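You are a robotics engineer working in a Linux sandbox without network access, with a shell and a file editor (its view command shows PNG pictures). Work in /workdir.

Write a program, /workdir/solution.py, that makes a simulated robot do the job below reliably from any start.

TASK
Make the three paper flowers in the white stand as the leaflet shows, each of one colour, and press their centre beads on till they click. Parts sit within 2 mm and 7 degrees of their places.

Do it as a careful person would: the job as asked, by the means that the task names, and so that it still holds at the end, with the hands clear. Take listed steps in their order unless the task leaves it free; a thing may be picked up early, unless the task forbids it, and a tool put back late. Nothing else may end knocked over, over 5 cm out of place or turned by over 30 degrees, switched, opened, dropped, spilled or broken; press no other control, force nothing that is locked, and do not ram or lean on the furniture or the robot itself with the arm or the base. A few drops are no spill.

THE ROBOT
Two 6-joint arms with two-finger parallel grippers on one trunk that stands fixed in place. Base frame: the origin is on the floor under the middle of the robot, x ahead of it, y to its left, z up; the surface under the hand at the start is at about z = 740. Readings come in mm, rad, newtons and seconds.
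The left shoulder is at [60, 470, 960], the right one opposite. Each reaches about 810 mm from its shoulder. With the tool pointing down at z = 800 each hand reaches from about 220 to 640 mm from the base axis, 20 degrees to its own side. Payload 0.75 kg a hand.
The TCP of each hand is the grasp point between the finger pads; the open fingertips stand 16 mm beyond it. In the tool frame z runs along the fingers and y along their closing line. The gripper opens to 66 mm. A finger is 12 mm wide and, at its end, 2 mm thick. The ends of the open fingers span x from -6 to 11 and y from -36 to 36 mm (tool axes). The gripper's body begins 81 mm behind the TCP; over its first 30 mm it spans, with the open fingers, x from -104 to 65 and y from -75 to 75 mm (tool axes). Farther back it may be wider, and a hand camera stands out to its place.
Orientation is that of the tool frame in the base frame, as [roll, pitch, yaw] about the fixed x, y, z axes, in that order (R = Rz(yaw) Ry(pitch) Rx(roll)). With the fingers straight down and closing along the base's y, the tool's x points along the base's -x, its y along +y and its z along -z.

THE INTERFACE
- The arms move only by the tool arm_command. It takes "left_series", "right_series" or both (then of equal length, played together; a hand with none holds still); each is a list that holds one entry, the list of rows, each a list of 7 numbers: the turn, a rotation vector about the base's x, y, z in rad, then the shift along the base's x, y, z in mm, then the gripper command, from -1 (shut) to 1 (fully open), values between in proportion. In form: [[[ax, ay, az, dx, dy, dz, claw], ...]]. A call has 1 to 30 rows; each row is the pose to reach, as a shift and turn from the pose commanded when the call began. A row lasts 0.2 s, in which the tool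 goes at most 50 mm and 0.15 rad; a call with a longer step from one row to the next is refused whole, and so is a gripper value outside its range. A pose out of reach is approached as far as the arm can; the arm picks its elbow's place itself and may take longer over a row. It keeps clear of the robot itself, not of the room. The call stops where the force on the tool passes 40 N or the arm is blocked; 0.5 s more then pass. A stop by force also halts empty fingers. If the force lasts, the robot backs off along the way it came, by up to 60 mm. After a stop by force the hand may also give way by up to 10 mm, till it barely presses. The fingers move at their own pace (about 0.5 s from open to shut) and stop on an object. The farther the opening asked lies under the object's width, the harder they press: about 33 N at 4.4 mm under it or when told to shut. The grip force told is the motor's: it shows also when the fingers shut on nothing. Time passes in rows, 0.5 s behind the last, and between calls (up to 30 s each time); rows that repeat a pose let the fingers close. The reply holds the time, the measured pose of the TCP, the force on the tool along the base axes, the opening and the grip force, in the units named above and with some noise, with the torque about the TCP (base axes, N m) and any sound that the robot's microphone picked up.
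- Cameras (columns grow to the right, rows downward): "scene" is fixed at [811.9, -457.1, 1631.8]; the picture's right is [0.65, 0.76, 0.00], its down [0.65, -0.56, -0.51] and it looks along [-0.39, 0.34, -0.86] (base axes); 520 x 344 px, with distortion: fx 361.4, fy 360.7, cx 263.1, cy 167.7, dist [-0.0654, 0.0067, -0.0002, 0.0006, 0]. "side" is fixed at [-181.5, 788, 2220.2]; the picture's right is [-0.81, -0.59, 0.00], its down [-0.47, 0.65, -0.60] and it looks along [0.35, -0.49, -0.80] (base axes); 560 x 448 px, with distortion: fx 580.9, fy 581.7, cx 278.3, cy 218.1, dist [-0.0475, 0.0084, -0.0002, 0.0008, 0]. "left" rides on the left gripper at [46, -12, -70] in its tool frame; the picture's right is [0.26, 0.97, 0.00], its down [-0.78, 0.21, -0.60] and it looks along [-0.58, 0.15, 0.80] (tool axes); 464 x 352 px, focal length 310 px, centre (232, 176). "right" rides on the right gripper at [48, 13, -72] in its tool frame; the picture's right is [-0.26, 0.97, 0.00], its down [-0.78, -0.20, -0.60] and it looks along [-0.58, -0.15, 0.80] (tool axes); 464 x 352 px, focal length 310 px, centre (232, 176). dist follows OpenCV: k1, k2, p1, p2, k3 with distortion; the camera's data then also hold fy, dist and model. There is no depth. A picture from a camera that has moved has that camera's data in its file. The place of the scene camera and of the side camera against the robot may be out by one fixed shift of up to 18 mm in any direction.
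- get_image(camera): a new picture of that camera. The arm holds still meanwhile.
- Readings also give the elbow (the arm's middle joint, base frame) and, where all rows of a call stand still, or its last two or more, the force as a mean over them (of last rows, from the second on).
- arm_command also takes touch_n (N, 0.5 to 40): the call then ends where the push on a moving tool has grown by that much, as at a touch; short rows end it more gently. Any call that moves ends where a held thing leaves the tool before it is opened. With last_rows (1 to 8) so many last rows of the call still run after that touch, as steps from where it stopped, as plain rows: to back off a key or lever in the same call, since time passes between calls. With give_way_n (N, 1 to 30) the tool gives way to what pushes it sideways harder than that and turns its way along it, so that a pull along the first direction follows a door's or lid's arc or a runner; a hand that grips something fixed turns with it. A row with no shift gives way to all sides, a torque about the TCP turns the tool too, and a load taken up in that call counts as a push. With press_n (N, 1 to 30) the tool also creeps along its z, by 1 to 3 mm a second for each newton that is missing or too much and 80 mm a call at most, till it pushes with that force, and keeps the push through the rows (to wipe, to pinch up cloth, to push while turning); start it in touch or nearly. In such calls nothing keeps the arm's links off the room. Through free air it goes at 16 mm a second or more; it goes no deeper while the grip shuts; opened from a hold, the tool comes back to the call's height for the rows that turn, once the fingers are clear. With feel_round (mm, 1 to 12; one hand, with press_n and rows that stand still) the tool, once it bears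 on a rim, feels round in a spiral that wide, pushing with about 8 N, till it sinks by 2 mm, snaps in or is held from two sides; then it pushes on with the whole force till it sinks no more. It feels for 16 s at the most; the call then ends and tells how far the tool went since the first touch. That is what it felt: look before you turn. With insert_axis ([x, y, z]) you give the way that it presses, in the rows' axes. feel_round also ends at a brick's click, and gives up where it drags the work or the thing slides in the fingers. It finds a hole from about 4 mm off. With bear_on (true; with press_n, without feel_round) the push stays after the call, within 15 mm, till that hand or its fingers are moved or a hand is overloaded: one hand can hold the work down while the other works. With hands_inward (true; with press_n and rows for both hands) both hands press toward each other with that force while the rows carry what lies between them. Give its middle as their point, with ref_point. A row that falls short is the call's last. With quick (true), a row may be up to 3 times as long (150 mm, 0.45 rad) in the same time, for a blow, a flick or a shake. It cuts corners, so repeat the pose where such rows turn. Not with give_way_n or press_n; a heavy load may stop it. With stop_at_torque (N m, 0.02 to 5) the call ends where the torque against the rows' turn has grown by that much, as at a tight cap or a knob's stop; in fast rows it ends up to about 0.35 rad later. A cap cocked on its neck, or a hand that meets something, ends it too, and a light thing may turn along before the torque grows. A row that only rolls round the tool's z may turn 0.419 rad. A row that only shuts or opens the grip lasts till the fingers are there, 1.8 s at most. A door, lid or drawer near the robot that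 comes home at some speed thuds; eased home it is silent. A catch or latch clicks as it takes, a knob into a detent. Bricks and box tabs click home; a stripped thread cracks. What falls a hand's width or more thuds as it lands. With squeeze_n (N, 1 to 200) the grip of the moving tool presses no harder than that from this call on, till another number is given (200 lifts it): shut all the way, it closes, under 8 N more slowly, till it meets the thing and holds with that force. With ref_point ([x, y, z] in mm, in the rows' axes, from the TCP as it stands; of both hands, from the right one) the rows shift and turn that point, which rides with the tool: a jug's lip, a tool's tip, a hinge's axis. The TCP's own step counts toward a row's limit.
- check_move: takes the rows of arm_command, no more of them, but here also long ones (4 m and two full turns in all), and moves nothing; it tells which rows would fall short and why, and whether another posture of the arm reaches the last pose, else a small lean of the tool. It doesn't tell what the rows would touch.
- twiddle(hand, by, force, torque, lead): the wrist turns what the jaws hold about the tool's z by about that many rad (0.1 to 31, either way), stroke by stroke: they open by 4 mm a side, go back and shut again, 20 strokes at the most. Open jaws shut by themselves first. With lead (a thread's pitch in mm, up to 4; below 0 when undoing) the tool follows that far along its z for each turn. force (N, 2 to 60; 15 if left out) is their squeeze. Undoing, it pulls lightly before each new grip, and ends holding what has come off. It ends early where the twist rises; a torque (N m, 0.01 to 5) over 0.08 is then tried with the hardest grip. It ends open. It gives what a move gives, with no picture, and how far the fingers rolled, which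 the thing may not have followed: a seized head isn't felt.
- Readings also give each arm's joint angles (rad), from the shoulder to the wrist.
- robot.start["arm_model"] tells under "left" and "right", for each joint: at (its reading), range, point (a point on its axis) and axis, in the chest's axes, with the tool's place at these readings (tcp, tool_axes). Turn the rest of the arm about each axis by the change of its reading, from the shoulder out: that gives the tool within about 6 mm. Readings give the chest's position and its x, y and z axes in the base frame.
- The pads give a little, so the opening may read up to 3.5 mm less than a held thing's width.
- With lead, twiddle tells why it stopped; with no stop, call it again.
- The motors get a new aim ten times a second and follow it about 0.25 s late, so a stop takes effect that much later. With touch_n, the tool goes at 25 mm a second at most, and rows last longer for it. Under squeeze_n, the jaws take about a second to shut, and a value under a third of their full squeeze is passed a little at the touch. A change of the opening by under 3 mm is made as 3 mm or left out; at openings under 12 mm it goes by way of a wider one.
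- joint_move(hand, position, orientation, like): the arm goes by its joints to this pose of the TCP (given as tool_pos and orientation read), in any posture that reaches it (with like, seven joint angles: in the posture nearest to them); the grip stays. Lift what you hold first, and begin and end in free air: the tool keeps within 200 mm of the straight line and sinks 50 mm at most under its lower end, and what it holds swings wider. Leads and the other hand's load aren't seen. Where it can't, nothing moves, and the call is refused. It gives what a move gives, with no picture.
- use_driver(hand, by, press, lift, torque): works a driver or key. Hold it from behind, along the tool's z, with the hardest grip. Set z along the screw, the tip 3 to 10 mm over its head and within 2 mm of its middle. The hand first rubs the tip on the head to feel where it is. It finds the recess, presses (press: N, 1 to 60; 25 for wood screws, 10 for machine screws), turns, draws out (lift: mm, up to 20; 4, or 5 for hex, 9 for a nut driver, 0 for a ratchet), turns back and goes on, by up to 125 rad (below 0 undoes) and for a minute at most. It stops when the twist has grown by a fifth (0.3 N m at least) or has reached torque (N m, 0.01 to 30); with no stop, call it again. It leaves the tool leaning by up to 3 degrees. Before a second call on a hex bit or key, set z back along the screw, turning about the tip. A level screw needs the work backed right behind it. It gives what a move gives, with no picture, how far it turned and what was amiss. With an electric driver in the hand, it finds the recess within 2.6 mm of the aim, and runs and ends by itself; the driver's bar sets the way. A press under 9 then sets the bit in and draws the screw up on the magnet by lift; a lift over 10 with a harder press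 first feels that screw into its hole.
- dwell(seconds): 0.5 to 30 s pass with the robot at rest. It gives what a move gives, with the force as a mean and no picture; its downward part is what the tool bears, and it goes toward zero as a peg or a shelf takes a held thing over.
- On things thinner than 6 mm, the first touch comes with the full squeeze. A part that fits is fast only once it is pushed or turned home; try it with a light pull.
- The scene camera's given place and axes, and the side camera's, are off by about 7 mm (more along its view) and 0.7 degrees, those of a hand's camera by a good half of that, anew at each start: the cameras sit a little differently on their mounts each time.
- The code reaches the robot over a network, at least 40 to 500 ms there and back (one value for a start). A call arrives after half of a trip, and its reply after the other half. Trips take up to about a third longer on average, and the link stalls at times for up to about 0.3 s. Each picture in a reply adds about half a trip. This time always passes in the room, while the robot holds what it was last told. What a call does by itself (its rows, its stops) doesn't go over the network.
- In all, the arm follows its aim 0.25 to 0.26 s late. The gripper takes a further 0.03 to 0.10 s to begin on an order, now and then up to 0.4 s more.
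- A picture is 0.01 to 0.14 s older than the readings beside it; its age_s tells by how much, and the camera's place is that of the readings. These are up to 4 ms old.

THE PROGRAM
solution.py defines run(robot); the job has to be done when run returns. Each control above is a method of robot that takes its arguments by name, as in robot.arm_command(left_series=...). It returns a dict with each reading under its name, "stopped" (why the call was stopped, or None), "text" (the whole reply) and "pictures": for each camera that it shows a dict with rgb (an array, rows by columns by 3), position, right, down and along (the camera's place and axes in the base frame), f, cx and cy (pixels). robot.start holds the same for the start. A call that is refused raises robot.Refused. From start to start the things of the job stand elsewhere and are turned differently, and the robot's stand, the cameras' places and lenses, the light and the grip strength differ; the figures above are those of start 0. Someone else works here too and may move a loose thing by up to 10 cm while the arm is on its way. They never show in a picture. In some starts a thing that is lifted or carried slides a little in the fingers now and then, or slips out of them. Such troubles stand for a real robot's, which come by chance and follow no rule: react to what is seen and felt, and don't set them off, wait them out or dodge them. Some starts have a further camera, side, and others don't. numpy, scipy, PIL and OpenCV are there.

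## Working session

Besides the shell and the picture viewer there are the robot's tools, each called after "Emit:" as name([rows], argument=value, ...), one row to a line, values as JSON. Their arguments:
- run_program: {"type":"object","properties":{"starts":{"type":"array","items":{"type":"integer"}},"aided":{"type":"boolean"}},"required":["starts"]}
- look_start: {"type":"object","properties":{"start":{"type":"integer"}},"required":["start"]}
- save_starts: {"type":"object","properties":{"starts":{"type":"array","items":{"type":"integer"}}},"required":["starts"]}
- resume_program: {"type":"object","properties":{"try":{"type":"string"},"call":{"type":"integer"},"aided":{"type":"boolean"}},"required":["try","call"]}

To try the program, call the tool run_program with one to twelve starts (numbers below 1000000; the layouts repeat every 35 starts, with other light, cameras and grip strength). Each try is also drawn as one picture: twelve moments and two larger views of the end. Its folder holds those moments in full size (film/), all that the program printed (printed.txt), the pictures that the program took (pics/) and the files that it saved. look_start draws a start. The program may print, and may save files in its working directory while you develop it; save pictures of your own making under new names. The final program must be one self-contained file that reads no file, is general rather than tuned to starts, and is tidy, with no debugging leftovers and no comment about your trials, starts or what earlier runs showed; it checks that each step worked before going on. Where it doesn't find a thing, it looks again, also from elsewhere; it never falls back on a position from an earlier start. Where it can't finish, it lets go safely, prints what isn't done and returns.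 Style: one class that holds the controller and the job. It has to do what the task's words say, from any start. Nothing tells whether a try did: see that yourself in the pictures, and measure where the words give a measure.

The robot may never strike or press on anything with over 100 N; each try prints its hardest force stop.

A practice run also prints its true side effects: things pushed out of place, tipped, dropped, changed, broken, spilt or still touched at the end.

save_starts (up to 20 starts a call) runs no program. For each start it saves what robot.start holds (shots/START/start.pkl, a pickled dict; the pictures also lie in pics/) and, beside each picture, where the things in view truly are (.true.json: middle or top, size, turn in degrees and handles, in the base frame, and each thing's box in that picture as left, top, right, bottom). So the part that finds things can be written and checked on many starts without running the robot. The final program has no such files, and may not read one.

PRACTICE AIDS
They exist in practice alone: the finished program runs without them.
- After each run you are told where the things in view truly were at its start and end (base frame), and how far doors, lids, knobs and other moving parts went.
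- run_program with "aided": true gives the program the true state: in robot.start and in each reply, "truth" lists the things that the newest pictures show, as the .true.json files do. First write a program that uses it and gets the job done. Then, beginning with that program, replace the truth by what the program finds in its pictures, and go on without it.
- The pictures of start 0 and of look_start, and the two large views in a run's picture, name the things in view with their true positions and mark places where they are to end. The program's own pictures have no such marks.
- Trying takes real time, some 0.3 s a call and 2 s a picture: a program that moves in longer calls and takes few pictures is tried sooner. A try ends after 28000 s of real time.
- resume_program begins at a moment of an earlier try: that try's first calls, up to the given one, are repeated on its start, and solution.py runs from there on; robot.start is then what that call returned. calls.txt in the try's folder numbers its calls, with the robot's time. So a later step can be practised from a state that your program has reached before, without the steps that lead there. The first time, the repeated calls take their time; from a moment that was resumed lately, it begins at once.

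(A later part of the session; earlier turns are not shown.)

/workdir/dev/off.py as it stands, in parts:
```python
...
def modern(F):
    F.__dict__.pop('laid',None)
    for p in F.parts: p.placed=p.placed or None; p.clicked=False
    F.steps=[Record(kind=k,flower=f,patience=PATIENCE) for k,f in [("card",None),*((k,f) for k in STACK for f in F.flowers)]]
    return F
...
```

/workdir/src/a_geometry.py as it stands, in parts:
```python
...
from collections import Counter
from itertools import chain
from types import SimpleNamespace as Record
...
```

```bash
cd /workdir && sed -i 's/^from itertools import chain$/from itertools import chain, product/' src/a_geometry.py && sed -i 's/p.placed=p.placed or None; p.clicked=False/p.placed=p.placed or None; p.clicked=False; p.miss=0.0; p.misses=0/' dev/off.py && cat src/j_job.py
```

```text
    # ------------------------------------------------------------ the steps

    def lay_card(self, side, _):
        """Drops the card into the stand's recess, which two of its holes tell the place of."""
        hover = shifted(self.tool_for(side, "card", None), self.stand.pose[:3, 3] + 18 * UP)
        holes = {}
        for x in (-PITCH, PITCH, 0.0):
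            hole = self.sight(side, hover, find_hole, apply(self.stand.pose, [x, 0, -RECESS]), 8) if len(holes) < 2 else None
            if hole is not None:
                holes[x] = hole
        if len(holes) < 2:
            raise RuntimeError("there is no view past the card")
        low, high = sorted(holes)
        along = holes[high] - holes[low]
        if abs(length(along) - (high - low)) > 2.5:
            self.stand.sure = False
            raise RuntimeError("the stand's holes don't agree")
        middle = (holes[low] + holes[high] - (low + high) * unit(along)) / 2
        self.move_stand(frame(middle + RECESS * UP, rotation(2, heading(along))))
        self.travel(side, shifted(self.tool_for(side, "card", None), self.stand.pose[:3, 3] + 18 * UP))
        self.fit_load(self.look(side))
        tool = shifted(self.tool_for(side, "card", None), self.release_pose("card", None)[:3, 3])
        self.lower(side, tool, (5, 0), -1)
        self.let_go(side, self.seat("card", None), 6)
        self.rise(side, 20)

    def settle_card(self, *_):
        """Looks at the card in the stand, and draws each of its ends into the recess if it lies on the rim."""
        ends = box_corners((-87, 87), [0], [RECESS])
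        for left in range(5, -1, -1):
            for shot in self.views_of(apply(self.stand.pose, box_corners(np.linspace(-105, 105, 9), (-34, 34), [0])), 230):
                rim = find_rim(shot, self.stand.pose)
                if rim is not None:
                    break
            else:
                self.stand.sure = False
                raise RuntimeError("the stand isn't where it was")
            seat = shifted(rim, -RECESS * UP)
            card, miss = fit(SHAPES["card"], ["green"], seat, [shot], (5, 0.01, 1e-4, 0.05), (4, 2, 0, 0))
            self.move_stand(frame(on_level(shot, project(shot, rim[:3, 3]), STAND_Z), rim[:3, :3]))
            offsets = apply(invert(seat) @ card, ends) - ends
            print('card seat', offsets.round(1).tolist(), round(float(miss), 3), 'rim z', rim[2, 3].round(1))  # DEBUG
            if miss > FAIR_MISS["card"] or length(offsets).max() > 14:
                return False
            if np.abs(offsets).max() < (0.85 if left > 3 else 1.1) or not left:
                return length(offsets).max() < 2
            worst = np.argmax(length(offsets))
            shift = -self.stand.pose[:3, :3] @ offsets[worst]
            self.nudge(apply(self.seat("card", None), ends[worst] + offsets[worst] + UP), shift + 0.4 * unit(shift))

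    def plant(self, side, flower):
        """Stands a stem in its hole, while the other hand watches its foot."""
        hole, tool = self.line_up(side, flower, find_card_hole, apply(self.stand.pose, [flower.x, 0, -RECESS]), 5, 16)
        self.travel(side, shifted(tool, 16 * UP))
        foot, tried, watched = self.arms[side].held.pose[:3, 3], [], False
        for guess in (0, 3, -3, 6, -6):
            for _ in range(2):
                posted = watched or (len(tried) < 4 and self.post_watcher(side, hole, tried))
                self.fit_load(self.look(side))
                watched = posted and self.watch_stem(side, hole)
                if watched or not posted:
                    break
            tool = self.upright_at(side, hole + (0 if watched else guess) * unit(np.cross(tool[:3, 1], UP)))
            left = self.lower(side, tool, (9, 5.5, 1, -4.5), RECESS)
            if left > 1.8:
                self.jiggle(side)
                left = self.lower(side, tool, [-4.5], RECESS)
            if self.went_in(side, left) and self.went_in(side, self.lower(side, tool, (-9, -ENTRY), RECESS)):
                self.let_go(side, self.seat("stem", flower))
                self.rise(side, 65)
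                return
            print('peck missed')  # DEBUG
            self.glide(side, shifted(tool, 16 * UP), foot, 5.0, force=np.zeros(3))
        raise RuntimeError("the stem missed its hole")

    def find_tip(self, shot, flower):
        """Notes how a flower's stem leans; returns whether the picture shows the tip of its pin."""
        top = find_pin(shot, self.pin_top(flower), 9)
        if top is not None:
            flower.lean = flower.lean + top - self.pin_top(flower)
        print('lean', flower.colour, None if top is None else flower.lean.round(1))  # DEBUG
        return top is not None

    def check_stem(self, _, flower):
        """Whether a stem's pin is seen over its hole."""
        flower.lean = np.zeros(3)
        return any(self.find_tip(shot, flower) for shot in self.close_views(self.pin_top(flower)))

    def over_pin(self, side, flower):
        """Leads the held part onto the tip of a flower's pin; returns the tool's pose with the part's foot at the tip."""
        held, nominal = self.arms[side].held, self.pin_top(flower) - flower.lean
        height = max(self.pin_top(each)[2] for each in self.flowers) - nominal[2] + 10
        top, tool = self.line_up(side, flower, find_pin, self.pin_top(flower), 8, height)
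        flower.lean, under = top - nominal, self.laid_under(held.part.kind, flower)
        if under.kind != "stem":
            seat = self.on_pin(under.kind, flower)
            pose, plainness = find_spin(self.past_load(self.arms[side].shot), under.kind, seat)
            if plainness > 0.45 and abs(turn_between(seat, pose)[2]) > 1.4 * ASKEW:
                under.sure = False
                raise RuntimeError(f"the {NAMES[under.kind]} has turned")
        self.travel(side, shifted(tool, 13 * UP))
        self.lower(side, tool, (7, 4), 0)
        if held.part.kind != "bead":
            shot = self.look(side)
            seen = find_pin_under(shot, shot.tool @ held.pose, SHAPES[held.part.kind].hub, top)
            flower.lean, tool = seen - nominal, shifted(tool, seen - top)
        if not self.went_in(side, self.lower(side, tool, (2, 0, -2, -4.5), 0)):
            raise RuntimeError(f"the {NAMES[held.part.kind]} missed the pin")
        return tool

    def pin_shows(self, side, flower):
        """Whether the pin's top is seen in or over the held part's hub."""
        shot = self.look(side)
        pose = shot.tool @ self.arms[side].held.pose
        return find_pin(shot, apply(pose, apply(invert(pose), self.pin_top(flower)) * UP), 4) is not None

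    @staticmethod
    def right_up(flower):
        """Notes that a leaning pin is being brought back near its place; returns the shift that does so."""
        shift = -flower.lean * max(1 - 1.5 / max(length(flower.lean), 1e-6), 0)
        flower.lean = flower.lean + shift
        return shift

    def thread(self, side, flower):
        """Threads a collar or a cup onto a flower's pin."""
        kind = self.arms[side].held.part.kind
        tool = shifted(self.over_pin(side, flower), self.right_up(flower))
        depth = self.pin_top(flower)[2] - self.release_pose(kind, flower)[2, 3]
        self.lower(side, tool, np.linspace(-4.5, -depth, int(depth / 7) + 2)[1:], 0)
        if not self.pin_shows(side, flower):
            raise RuntimeError(f"the {NAMES[kind]} isn't on the pin")
        self.leave_on_pin(side, flower, TWISTS[kind].gape - TWISTS[kind].width)

    def leave_on_pin(self, side, flower, gap):
        """Lets go of a part on its pin, and backs out of the cups under it."""
        self.let_go(side, self.on_pin(self.arms[side].held.part.kind, flower), gap)
        self.rise(side, 7, 3.5)
        self.rise(side, self.pin_top(flower)[2] + 26 - apply(self.tool_pose(side), FINGERTIPS)[2])

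    def check_petals(self, part, flower):
        """Whether a cup or collar is seen uppermost on its pin; None if it lay askew and had to be turned."""
        for shot in self.close_views(self.pin_top(flower)):
            pose = find_petals(shot, part.kind, part.colour, self.on_pin(part.kind, flower)) if self.find_tip(shot, flower) else None
            if pose is not None:
                break
        else:
            return False
        goal = frame(pose[:3, 3] + UP, self.seat(part.kind, flower)[:3, :3])
        if abs(turn_between(pose, goal)[2]) < ASKEW:
            return True
        side = self.take_hold(part, pose, goal)
        grasp = self.arms[side].held.pose
        try:
            self.glide(side, frame(apply(self.tool_pose(side) @ grasp, UP), goal[:3, :3]) @ invert(grasp), grasp[:3, 3], force=np.zeros(3))
        finally:
            self.leave_on_pin(side, flower, TWISTS[part.kind].gape - TWISTS[part.kind].width)
        return None

    def press(self, side, spot):
        """Bears down on a spot with the held bead, harder and harder till it clicks, and eases off again.

        The commands lead the soft joints by what they give under each force.
        """
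        arm, foot = self.arms[side], self.arms[side].held.pose[:3, 3]
        self.shut(side, 200)
        start, aims = arm.aim, [arm.aim]
        for force in range(3, 34, 3):
            start = shifted(start, 0.9 * (spot - apply(self.tool_pose(side), foot)) * [1, 1, 0])
            aims.append(forward(side, inverse(side, start) + give_under(side, arm.joints, foot, -force * UP)))
            self.send(side, aims[-1:] * 2)
            print('press', force, arm.held.part.clicked, (apply(self.tool_pose(side), foot) - spot).round(1), arm.opening)  # DEBUG
            if arm.held.part.clicked:
                break
        self.send(side, aims[::-1])
        print('eased', (apply(self.tool_pose(side), foot) - spot).round(1))  # DEBUG

    def fasten(self, side, flower, spin):
        """Presses the held bead home unless it has clicked, and leaves the flower upright, turned by an angle."""
        held, seat = self.arms[side].held, self.on_pin("bead", flower)
        try:
            if not held.part.clicked:
                self.press(side, seat[:3, 3])
            for angle in (spin, 0.0):
                pose = self.tool_pose(side) @ held.pose
                goal = frame([*seat[:2, 3], pose[2, 3]], rotation(2, angle) @ pose[:3, :3])
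                if angle or length(goal[:3, 3] - pose[:3, 3]) > 1:
                    self.glide(side, goal @ invert(held.pose), held.pose[:3, 3], 3.0, force=np.zeros(3))
            print('upright', (self.tool_pose(side) @ held.pose - seat)[:3, 3].round(1))  # DEBUG
        finally:
            self.leave_on_pin(side, flower, 7)
            self.open_to(side, 45)

    def cap(self, side, flower):
        """Drops a bead onto a flower's pin, before the fingers get down into the small cup."""
        self.over_pin(side, flower)
        self.leave_on_pin(side, flower, 4.5)
        self.open_to(side, 45)

    def check_bead(self, part, flower):
        """Whether a bead is seen on its flower; None if it had to be pressed home or its flower had to be set straight."""
        seat = shifted(self.on_pin("bead", flower), UNCLICKED * (not part.clicked) * UP)
        for shot in self.close_views(self.pin_top(flower)):
            pose, miss = fit(SHAPES["bead"], ["brown"], seat, [shot], (5, 1e-3, 1e-4, 1e-4), (8, 4, 2, 0, 0))
            print('bead', flower.colour, (pose - seat)[:3, 3].round(1), 'miss %.2f' % miss, part.clicked)  # DEBUG
            if miss < FAIR_MISS["bead"]:
                flower.lean = (pose - self.seat("bead", flower))[:3, 3] * [1, 1, 0]
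                bloom = find_bloom(shot, flower.colour, self.on_pin("large", flower))
                if bloom is not None and length((bloom - pose)[:2, 3]) < 5:
                    break
        else:
            return False
        spin = turn_between(bloom, self.seat("large", flower))[2]
        spin *= part.clicked and abs(spin) > ASKEW
        if part.clicked and length(flower.lean) > ASLANT:
            self.locate_stand()
            flower.lean = (pose - self.seat("bead", flower))[:3, 3] * [1, 1, 0]
        if part.clicked and not spin and length(flower.lean) < ASLANT:
            return True
        side = self.take_hold(part, pose, pose @ frame(axes=rotation(2, spin)))
        self.right_up(flower)
        self.fasten(side, flower, spin)
        return None

    def confirm(self, part, flower):
        """Makes sure that a part is in its place; if it isn't, the part under it is in doubt too."""
        check = {"card": self.settle_card, "stem": self.check_stem, "bead": self.check_bead}.get(part.kind, self.check_petals)
        verdict = check(part, flower)
        part.sure = bool(verdict)
        if verdict or verdict is None:
            return
        if flower and self.locate_stand():
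            raise RuntimeError("the stand has moved")
        if flower and part.kind != "stem":
            self.laid_under(part.kind, flower).sure = False
        part.last, part.pose, part.placed, part.clicked = part.pose[:3, 3] * [1, 1, 0] + STAND_Z * UP, None, None, False
        raise RuntimeError(f"the {NAMES[part.kind]} isn't in its place")

    def advance(self, kind, flower):
        """Does the next thing toward putting one part in its place."""
        side = next((side for side, arm in self.arms.items() if arm.held), None)
        parts = [part for part in self.parts if part.kind == kind and not part.placed
                 and (kind not in CUPS or part.colour == flower.colour)]
        if kind == "stem" and self.stem_in(flower):
            self.stem_in(flower).placed = flower
        laid = self.laid(kind, flower)
        if not self.stand.sure:
            self.locate_stand()
        elif side:
            self.deliver(side, flower, not laid and any(part is self.arms[side].held.part for part in parts))
        elif laid:
            self.confirm(laid, flower)
        else:
            known = [part for part in parts if part.pose is not None]
            lost = [part for part in parts if part.pose is None and part.last is not None]
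            part = self.choose(known, flower) if known and not lost else (lost + parts)[0]
            if not part.sure:
                self.locate(part)
            elif part.misses >= 3:
                self.shove(part)
            else:
                part.misses += 1
                self.pick(part, self.plan(part, flower))

    def deliver(self, side, flower, due):
        """Puts the held part in its place if it is due there and held fit for that; else puts it down."""
        held = self.arms[side].held
        held.tries, held.bound = held.tries + 1, None
        if held.detours or held.tries > TRIES_PER_GRASP or not due:
            self.put_down(side, flower)
            return
        held.bound = Record(seat=self.seat(held.part.kind, flower), holder=flower or self.stand)
        try:
            {"card": self.lay_card, "stem": self.plant, "bead": self.cap}.get(held.part.kind, self.thread)(side, flower)
        finally:
            if not self.arms[side].held:
                held.part.placed = flower or self.stand

    def attempt(self, action, *arguments):
        """Runs an action, after getting over the last mishap; returns whether it went without one."""
        try:
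            if self.troubled:
                self.back_off()
                self.troubled = False
            action(*arguments)
        except (RuntimeError, self.robot.Refused) as trouble:
            print(f"Trouble: {trouble}.")
            self.troubled = True
        return not self.troubled

    def open_steps(self):
        parts = [self.laid(step.kind, step.flower) for step in self.steps]
        return [step for step, part in zip(self.steps, parts) if not (part and part.sure)]

    def follow_leaflet(self):
        """Always works on the first step that is still open. A flower that can't be finished is left as it is."""
        while True:
            stuck = [step.flower for step in self.open_steps() if step.patience <= 0]
            step = next((step for step in self.open_steps() if all(flower and flower is not step.flower for flower in stuck)), None)
            if step is None:
                return
            step.patience -= 0.2 if self.attempt(self.advance, step.kind, step.flower) else 1

    def withdraw(self):
        """Puts down what a hand still holds and takes both hands away."""
        for side, arm in self.arms.items():
            if arm.held:
                self.put_down(side, self.flowers[-1])
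            if not arm.parked:
                self.park(side)

    def work(self):
        """Makes the flowers, and looks each of them over once more at the end."""
        if self.stand.sure or any(self.attempt(self.survey) for _ in range(3)):
            self.follow_leaflet()
            for part in self.parts:
                part.sure &= part.kind != "bead"
            self.follow_leaflet()
        any(self.attempt(self.withdraw) for _ in range(4))
        for step in self.open_steps():
            print(f"Not done: the {NAMES[step.kind]}" + (f" of the {step.flower.colour} flower." if step.flower else "."))
        if not self.open_steps():
            print("The three flowers are made.")
```

```bash
cd /workdir && cat src/i_skills.py
```

```text
    # ------------------------------------------------------------ handling

    def shut(self, side, squeeze):
        self.set_opening(side, 0)
        self.send(side, [self.arms[side].aim] * 2, squeeze_n=squeeze)

    def grips(self, side):
        """Whether the shut fingers stand as far apart as their part is wide."""
        arm = self.arms[side]
        return max(0.8 * arm.held.width - 4, 2) < arm.opening < arm.held.width + 4

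    def open_to(self, side, opening):
        """Moves the fingers gently to an opening."""
        arm = self.arms[side]
        self.set_opening(side, opening)
        self.send(side, [arm.aim] * 3, squeeze_n=5)
        if arm.opening < opening - 1.5:
            print('blocked', opening, arm.opening)  # DEBUG

    def let_go(self, side, pose, gap=12.0):
        """Opens the fingers by a gap and notes the pose that the part should drop into."""
        arm = self.arms[side]
        part, arm.held = arm.held.part, None
        part.pose = pose
        if part.kind == "bead":
            self.shut(side, 4)
        self.open_to(side, min(GRASPS[part.kind].width + gap, OPEN))

    def free_view(self, side, opening):
        """The pixels of a hand's picture that the fingers leave free at an opening."""
        return self.past_fingers(Record(**{**vars(self.arms[side].shot), "opening": opening}))

    def seen_from(self, side, poses, points):
        """Where points would lie in the hand's picture at other poses of the tool."""
        shot = self.arms[side].shot
        return project(shot, apply(shot.tool @ invert(poses), points))

    def check_place(self, part, shot):
        """Corrects a loose part's pose from a close picture, and makes sure that it lies about as expected."""
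        shape, before = SHAPES[part.kind], part.pose
        top = find_pin(shot, apply(before, STEM * UP), 6) if part.kind == "stem" and before[2, 2] > 0.5 else None
        if top is not None:
            part.sure, pose = True, frame(top - STEM * UP)
        else:
            view = self.clear_for(stalk_view(shot, before) if part.kind == "stem" else shot, part, lowest(shape, before) + 3)
            pose, miss = refit(part.kind, part.colour, before, [view], 4)
            agrees = length(apply(pose, shape.hull) - apply(before, shape.hull)).max() < 4
            part.sure, pose = miss < FAIR_MISS[part.kind] + 0.15 * agrees, self.settled(part.kind, pose)
            part.sure &= lowest(shape, pose) > TABLE_Z - 5
            print('check', part.kind, _p(before), '->', _p(pose), round(float(miss), 3))  # DEBUG
        if part.sure:
            part.pose = pose
        if not part.sure or length(apply(pose, shape.hull) - apply(before, shape.hull)).max() > 9:
            raise RuntimeError(f"the {NAMES[part.kind]} isn't where it was")

    def ease_up(self, side):
        """Lifts the fingertips just off what they bear on, so that they can close."""
        print('ease', self.arms[side].opening)  # DEBUG
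        self.glide(side, shifted(self.tool_pose(side), 0.8 * UP), force=np.zeros(3))

    def pick(self, part, plan):
        """Takes a part up, with a last look at it from just above."""
        side, table = plan.side, GRASPS[part.kind]
        arm, tool = self.arms[side], part.pose @ plan.grasp
        body, (width, gape) = apply(part.pose, SHAPES[part.kind].hull), span(part.kind, part.pose, plan.slack)
        above = shifted(tool, max(45, body[:, 2].max() + 18 - apply(tool, FINGERTIPS)[2]) * UP)
        opening = OPEN if self.room(side, above[None], OPEN, self.obstacles())[0] > 12 else gape
        in_view = sample(self.free_view(side, opening), self.seen_from(side, above, body)).mean() > 0.6
        in_view = part.kind == "stem" or (looks_down(tool) and (in_view or part.kind == "card"))
        if not in_view:
            self.check_place(part, next(self.views_of(body, 140, 1), arm.shot))
        self.set_opening(side, opening)
        self.travel(side, above)
        if in_view:
            self.check_place(part, self.look(side))
        tool = part.pose @ plan.grasp
        self.set_opening(side, gape)
        self.steer(side, shifted(tool, 14 * UP), within=(1.5, 2.0), tries=2, pace=12.0)
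        miss = self.steer(side, tool, tries=3, pace=6.0)
        part.sure = False
        if length(miss) > 3.5:
            raise RuntimeError(f"the fingers don't get round the {NAMES[part.kind]}")
        if miss[2] > 1:
            self.ease_up(side)
        self.shut(side, table.squeeze)
        if arm.opening > width + 0.5:
            self.ease_up(side)
            self.shut(side, table.squeeze)
        off = invert(self.tool_pose(side)) @ tool
        centred = frame(apply(off, FINGERTIPS) * [1, 0, 1], turn(turn_between(frame(), off) * [0, 1, 0])) @ frame(-FINGERTIPS)
        arm.held = Record(part=part, pose=centred @ invert(plan.grasp), width=width, detours=plan.detours, tries=0,
                          bound=None)
        print('shut', part.kind, side, arm.opening, 'miss', miss.round(1), _p(tool))  # DEBUG
        if not self.grips(side):
            self.let_go(side, part.pose)
            raise RuntimeError(f"the fingers missed the {NAMES[part.kind]}")
        self.rise(side, 45 if part.kind == "stem" else 35, pace=6.0)
        self.fit_load(self.look(side))
        part.misses = 0

    def past_load(self, shot):
        """The picture without what the hand holds."""
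        held = self.arms[shot.side].held
        if not held:
            return shot
        shape = SHAPES[held.part.kind]
        return without(shot, apply(shot.tool @ held.pose, shape.hull + 1.5 * np.sign(shape.hull - shape.centre)))

    def fit_load(self, shot):
        """Finds how the part lies in the hand; returns whether the picture showed that well."""
        held = self.arms[shot.side].held
        part, pose = held.part, shot.tool @ held.pose
        if not self.grips(shot.side):
            raise RuntimeError(f"the {NAMES[part.kind]} has slipped from the fingers")
        if part.kind == "stem":
            seen = find_held_stem(shot, pose) if held.pose[0, 2] > 0.3 else None
            print('load stem', None if seen is None else ((seen - pose)[:3, 3].round(1), np.degrees(turn_between(pose, seen)).round(1)), shot.opening)  # DEBUG
            held.pose = held.pose if seen is None else invert(shot.tool) @ seen
            return seen is not None
        view = self.alone(shot, part)
        if shown(view, SHAPES[part.kind], pose) < 0.15:
            print('load hidden')  # DEBUG
            return False
        pose, miss = refit(part.kind, part.colour, pose, [view])
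        print('load', part.kind, 'moved', (pose - shot.tool @ held.pose)[:3, 3].round(1), 'turn', np.degrees(turn_between(shot.tool @ held.pose, pose)).round(1), 'miss %.3f shown %.2f' % (miss, shown(view, SHAPES[part.kind], pose)), shot.opening)  # DEBUG
        if miss < FAIR_MISS[part.kind] + 0.1:
            held.pose = invert(shot.tool) @ pose
        return miss < FAIR_MISS[part.kind]

    def peek(self, side, pose, points, other=None):
        """A picture of some points past the hand's load, from near a pose, with little behind the load that looks like it.

        Given another picture, it is taken from a different direction than that one.
        """
        arm = self.arms[side]
        beside = self.past_load(arm.shot).clear
        shifts = np.concatenate([ring(radius, lift, count=16) for radius in range(0, 121, 8) for lift in (0, 15, 35)])
        free = grow(np.pad(beside, 1), -9)[1:-1, 1:-1]
        shifts = shifts[sample(free, self.seen_from(side, shifted(pose, shifts), points)).all(-1)]
        poses, eye = shifted(pose, shifts), arm.model.mount[:3, 3]
        ways = unit(points.mean(0) - apply(poses, eye))
        costs = length(shifts) / 50 + 3 * length(ways[:, :2]) + 0.3 * strain(self.joints_for(side, poses), 1.0)
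        for part in self.lookalikes(arm.held.part):
            pixels = self.seen_from(side, poses, as_balls(part.kind, part.pose)[:, :3])
            costs += np.minimum(0.15 * sample(grow(arm.shot.clear & ~beside, 6), pixels).sum(-1), 1.5)
        if other:
            costs -= 9 * np.minimum(length(ways - unit(points.mean(0) - other.pose[:3, 3])), 0.45)
        obstacles = self.obstacles()
        for k in np.argsort(costs)[:np.isfinite(costs).sum()]:
            if self.room(side, poses[k:k + 1], arm.opening, obstacles)[0] > 6:
                self.travel(side, poses[k])
                return self.look(side)
        return None

    def sight(self, side, pose, finder, guess, reach):
        """Finds a hole or a pin past the hand's load, and checks the load too; None if there is no view of it."""
        shot = None
        for _ in range(3):
            shot = self.peek(side, pose, guess + ring(reach, 0), shot)
            if shot is None:
                return None
            self.fit_load(shot)
            spot = finder(self.past_load(shot), guess, reach)
            if spot is not None:
                print('sight', (spot - guess).round(1))  # DEBUG
                return spot
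        self.stand.sure = False
        raise RuntimeError("the stand isn't where it was")

    def tool_for(self, side, kind, flower):
        """The tool's pose in the frame of the held part's place, chosen anew if the part has turned in the fingers."""
        held = self.arms[side].held
        goal = self.release_pose(kind, flower)
        tools, costs = self.give_costs(side, held.part, invert(held.pose)[None], goal, slack=1.0)
        costs = costs[0] + 0.1 * length(self.joints_for(side, tools[0]) - self.arms[side].joints)
        if costs.min() == np.inf:
            held.tries = TRIES_PER_GRASP
            raise RuntimeError(f"the {NAMES[kind]} sits badly in the fingers")
        return shifted(tools[0, np.argmin(costs)], -goal[:3, 3])

    def line_up(self, side, flower, finder, guess, reach, height):
        """Finds a hole or pin from a height over it; returns it and the tool's pose with the held part's foot there."""
        kind = self.arms[side].held.part.kind
        for _ in range(2):
            planned = self.tool_for(side, kind, flower)
            guess = self.sight(side, shifted(planned, guess + height * UP), finder, guess, reach)
            if guess is None:
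                raise RuntimeError(f"there is no view past the {NAMES[kind]}")
            tool = self.tool_for(side, kind, flower)
            if length(turn_between(planned, tool)) < 0.12:
                break
        return guess, shifted(tool, guess)

    def upright_at(self, side, spot):
        """The tool's pose, turned as little as can be, with the held part upright and its foot at a spot."""
        grasp = self.arms[side].held.pose
        axes = (self.tool_pose(side) @ grasp)[:3, :3]
        return frame(spot, turn(np.cross(axes[:, 2], UP)) @ axes) @ invert(grasp)

    def post_watcher(self, side, hole, tried):
        """Brings the other hand, if it can, to where it sees the held stem over a hole from a side not yet tried."""
        watcher, arm, tool = OTHER[side], self.arms[side], self.tool_pose(side)
        busy = arm_balls(side, arm.joints)
        obstacles = np.r_[self.obstacles(), busy, busy + [0, 0, 60, 0]]
        poses, costs = map(np.concatenate, zip(*(
            self.viewpoints(watcher, hole + np.outer([0, 25, 50], UP), distance, SIDEWAYS, obstacles) for distance in (200, 260, 320))))
        ways = (hole - apply(poses, self.arms[watcher].model.mount[:3, 3])) * [1, 1, 0]
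        costs += length(ways) / 100 + 8 * (unit(ways) @ unit(np.cross(tool[:3, 1], UP))) ** 2
        for part in self.lookalikes(arm.held.part):
            if part.kind == "stem" and length((part.pose[:3, 3] - hole)[:2]) < 2.5 * PITCH:
                costs += 2 * (np.abs(np.cross(unit(ways), part.pose[:3, 3] - hole)[:, 2]) < 20)
        for way in tried:
            costs += 4 * (unit(ways) @ way > 0.97)
        if not len(costs):
            return False
        tried.append(unit(ways)[np.argmin(costs)])
        print('watcher', _p(poses[np.argmin(costs)]), costs.min().round(1), ways[np.argmin(costs)].round())  # DEBUG
        self.set_opening(watcher, OPEN)
        self.travel(watcher, poses[np.argmin(costs)], alone=False)
        return True

    def watch_stem(self, side, hole):
        """Corrects the held stem's swing, which its own hand can't see; returns whether the other hand's picture showed it."""
        held, tool, shot = self.arms[side].held, self.tool_pose(side), self.look(OTHER[side])
        pose = tool @ held.pose
        seen = find_card_hole(without(shot, apply(pose, rings((4.5, 0), (4.5, 60)))), hole, 7, 0.27)
        if seen is None:
            return False
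        shot.pose = shifted(shot.pose, hole - seen)
        way = unit(np.cross(tool[:3, 1], UP))
        swing = find_swing(shot, pose, way)
        print('watch', (seen - hole).round(1), way.round(2), (pose[:3, 3] - hole).round(1))  # DEBUG
        if swing is not None:
            held.pose = invert(tool) @ frame(pose[:3, 3] + swing * way, turn(np.cross(way, UP) * swing / SHOULDER_Z) @ pose[:3, :3])
        return swing is not None

    def lower(self, side, tool, heights, contact):
        """Brings the held part down in exact steps toward a pose of the tool; under a height it may be touching.

        It gives up where the part is held up. Returns by how much the tool is still too high.
        """
        foot = self.arms[side].held.pose[:3, 3]
        for height in heights:
            if height > contact:
                self.steer(side, shifted(tool, height * UP), foot, (0.55, 1.3))
            else:
                self.glide(side, shifted(tool, height * UP), foot, force=np.zeros(3))
            place = apply(self.tool_pose(side), foot) - apply(tool, foot)
            print('  lowered', round(height, 1), (place - height * UP).round(1))  # DEBUG
            if height <= contact and place[2] > height + 3.5:
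                break
        return place[2] - heights[-1]

    def jiggle(self, side):
        """Circles and bobs the hand a little, so that a part that bears on a hole's rim finds the hole."""
        aim = self.arms[side].aim
        circle = np.r_[ring(2.5, 0, count=4), ring(4.5, 0, count=6)]
        self.send(side, [shifted(aim, shift + rise * UP) for shift in circle for rise in (4, 4, -3, -3)] + [aim])

    def went_in(self, side, left):
        """Whether the held part came down freely, without being pushed up or over in the fingers."""
        held, shot = self.arms[side].held, self.look(side)
        before = held.pose
        if not self.fit_load(shot):
            held.pose = before
        change = shot.tool @ held.pose @ invert(before) @ invert(shot.tool)
        middle = apply(shot.tool @ before, SHAPES[held.part.kind].centre)
        return left + (apply(change, middle) - middle)[2] < 3 and change[2, 2] > 0.985

    def nudge(self, spot, shift):
        """Bears lightly on a spot of a flat thing with shut fingertips, and draws it along by a small shift."""
        corner, obstacles = np.array([-1.4, 0, TIP]), self.obstacles()
        tilts = np.radians(np.repeat([20, 30, 40, 50], 24))
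        poses = frame(spot, leaning(np.tile(np.arange(24) * np.pi / 12, 4), tilts)) @ frame(-corner)
        costs = np.array([self.pose_costs(side, shifted(poses, 6 * UP), 0, obstacles, 20) + tilts + 1.5 * arm.parked
                          + 0.1 * length(self.joints_for(side, poses) - arm.joints) for side, arm in self.arms.items()])
        if costs.min() == np.inf:
            raise RuntimeError("the fingertips don't reach the spot")
        hand, best = np.unravel_index(np.argmin(costs), costs.shape)
        side, pose = SIDES[hand], poses[best]
        self.set_opening(side, 0)
        self.travel(side, shifted(pose, 14 * UP))
        self.steer(side, shifted(pose, 3 * UP), corner, (2.0, 1.5), 2)
        self.glide(side, shifted(pose, -1.5 * UP), corner, 3.0, force=-NUDGE * UP)
        start = self.tool_pose(side)
        for drag in (0.4, 0.7, 1.0):
            self.glide(side, shifted(start, shift), corner, 1.5, force=NUDGE * (drag * unit(shift) - UP))
            gone = apply(self.tool_pose(side), corner) - apply(start, corner)
            print('nudge', side, shift.round(1), drag, gone.round(1), (apply(start, corner) - spot).round(1))  # DEBUG
            if gone @ unit(shift) > length(shift) - 0.7:
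                break
        self.glide(side, self.tool_pose(side), corner, force=-0.5 * NUDGE * UP)
        self.glide(side, shifted(self.tool_pose(side), 10 * UP), corner, 4.0, force=np.zeros(3))

    def shove(self, part):
        """Pushes a part that can't be grasped where it lies toward bare table, with shut fingertips."""
        shape, obstacles = SHAPES[part.kind], self.obstacles(but=part)
        middle, body = apply(part.pose, shape.centre), as_balls(part.kind, part.pose)
        part.sure, part.misses, best = False, 0, Record(cost=np.inf)
        if length(self.fixtures[:, :3] - part.pose[:3, 3]).min() < 5 or (part.kind == "stem" and part.pose[2, 2] > 0.9):
            return
        axes = leaning(np.tile(np.arange(12) * np.pi / 6, 3), np.radians(np.repeat([12, 32, 52], 12)))
        for way, rise in product(ring(1, 0, count=16), (-3, 5)):
            spots = middle + np.outer(np.linspace(((body[:, :3] - middle) @ way).min() - 13, 18, 4), way)
            spots[:, 2] = max(middle[2] + rise, self.floor_under(spots, 8).max() + 2.5)
            poses = frame(spots[:, None] + np.outer(np.abs(axes[:, 2, 0]) * 5, UP), axes) @ frame([-3.6, 0, -TIP])
            swept = np.concatenate([body[:, :3] + step * way for step in (15, 30, 45)])
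            crowded = np.exp(np.clip(obstacles[:, 3] - cdist(swept, obstacles[:, :3]), -60, 0).max() / 4 + 3)
            cramped = max(shape.radius + 15 - on_grid(self.plain, (middle + 45 * way)[None])[0], 0) / 10
            for side, arm in self.arms.items():
                costs = (self.pose_costs(side, poses[0], 0, np.r_[obstacles, body], 30, 1.0)
                         + self.pose_costs(side, poses[1:], 0, obstacles, 30, 1.0).max(0)
                         + crowded + cramped + (rise > 0) + 1.5 * arm.parked)
                if costs.min() < best.cost:
                    best = Record(cost=costs.min(), side=side, poses=poses[:, np.argmin(costs)], way=way)
        if best.cost == np.inf:
            raise RuntimeError(f"there is no way to push the {NAMES[part.kind]} free")
        print('shove', part.kind, best.side, best.way.round(2), round(best.cost, 1), _p(best.poses[0]))  # DEBUG
        self.set_opening(best.side, 0)
        self.travel(best.side, shifted(best.poses[0], 25 * UP))
        self.steer(best.side, best.poses[0], within=(2.0, 1.5), tries=2, pace=6.0)
        part.pose = shifted(part.pose, 40 * best.way)
        part.pose[2, 3] += self.floor_under(part.pose[:3, 3]) - lowest(shape, part.pose)
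        self.glide(best.side, best.poses[-1], pace=5.0, force=np.zeros(3))
        self.rise(best.side, 45)

    def take_hold(self, part, pose, goal):
        """Grips a part where it lies on its pin, so that it can be brought to a goal; returns the hand."""
        table, obstacles = TWISTS[part.kind], self.obstacles()
        obstacles = obstacles[length(obstacles[:, :2] - pose[:2, 3]) > SHAPES["large"].radius + 4]
        grasps = table.symmetry @ table.poses[:, None]
        costs = np.array([sum(self.pose_costs(side, end @ grasps, table.gape, obstacles, 35) for end in (pose, goal))
                          + table.costs[:, None] + 0.1 * length(self.joints_for(side, pose @ grasps) - arm.joints)
                          + 1.5 * arm.parked for side, arm in self.arms.items()])
        if costs.min() == np.inf:
            raise RuntimeError(f"no grasp is found to turn the {NAMES[part.kind]}")
        hand, *best = np.unravel_index(np.argmin(costs), costs.shape)
        side, grasp = SIDES[hand], grasps[tuple(best)]
        self.set_opening(side, max(table.gape, 45))
        self.travel(side, shifted(pose @ grasp, 40 * UP))
        shot, tip = self.look(side), apply(pose, (STEM - STACK[part.kind][0]) * UP)
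        if part.kind == "bead":
            pose = fit(SHAPES["bead"], ["brown"], pose, [shot], (3, 1e-3, 1e-4, 1e-4), (3, 1.5, 0, 0))[0]
        elif (top := find_pin(shot, tip, 5)) is not None:
            pose = shifted(pose, top - tip)
        self.set_opening(side, table.gape)
        self.steer(side, shifted(pose @ grasp, 10 * UP), within=(1.0, 2.0), tries=3)
        for height in (0, -1.5, -3):
            self.steer(side, shifted(pose @ grasp, height * UP), within=(0.9, 0.9), tries=3, pace=5.0)
            self.shut(side, table.squeeze)
            print('take hold', part.kind, side, (self.tool_pose(side) - pose @ grasp)[:3, 3].round(1), self.arms[side].opening)  # DEBUG
            if self.arms[side].opening > table.width - 2:
                self.arms[side].held = Record(part=part, pose=invert(self.tool_pose(side)) @ pose, width=table.width, bound=None)
                return side
            self.open_to(side, table.gape)
        raise RuntimeError(f"the fingers missed the {NAMES[part.kind]}")

    def put_down(self, side, flower):
        """Sets the held part down on the bare table, at the rest from which it gets on best."""
        held = self.arms[side].held
        part, best = held.part, Record(cost=np.inf)
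        for detours in ([held.detours] if held.detours else []) + [None]:
            detours = detours or self.detours(part, flower, part.kind in ROUND)
            for rest, onward in zip(detours.rests, np.minimum(detours.onward, 50)):
                tools, costs = self.give_costs(side, part, invert(held.pose)[None], *release_at(part, rest), 0.4, 8)
                if costs.min() + onward < best.cost:
                    best = Record(cost=costs.min() + onward, rest=rest, tool=tools[0, np.argmin(costs)])
            if best.cost < np.inf:
                break
        else:
            raise RuntimeError(f"there is no room to put the {NAMES[part.kind]} down")
        print('put down', _p(best.rest), _p(best.tool), round(best.cost, 1))  # DEBUG
        for each in self.flowers:
            if np.allclose(best.rest, self.seat("stem", each)):
                self.plant(side, each)
                part.sure = True
                return
        self.travel(side, shifted(best.tool, 16 * UP))
        self.steer(side, shifted(best.tool, 5 * UP), within=(3.0, 1.5), tries=2)
        self.steer(side, best.tool, within=(3.0, 1.0), tries=2, pace=3.0)
        part.sure = part.kind not in ROUND and (self.tool_pose(side) @ held.pose)[2, 2] > 0.85
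        self.let_go(side, best.rest, 12 if part.sure or part.kind in ROUND else OPEN)
        self.rise(side, 35)

    def back_off(self):
        """After a mishap: lifts the working hand clear, and finds out whether it still holds its part."""
        for side, arm in self.arms.items():
            if arm.parked or not self.overview:
                continue
            before = self.tool_pose(side)
            if before[2, 3] < 940:
                self.rise(side, 35)
            if arm.held:
                self.shut(side, GRASPS[arm.held.part.kind].squeeze)
            if arm.held and not self.grips(side):
                part, bound = arm.held.part, arm.held.bound
                place = apply(before @ arm.held.pose, SHAPES[part.kind].centre)
                print(f"A {NAMES[part.kind]} has left the hand.")
                self.let_go(side, None)
                part.sure, part.last = False, np.r_[place[:2], self.floor_under(place) + 8]
                if bound and length((place - bound.seat[:3, 3])[:2]) < 8:
                    part.pose, part.placed = bound.seat, bound.holder
```

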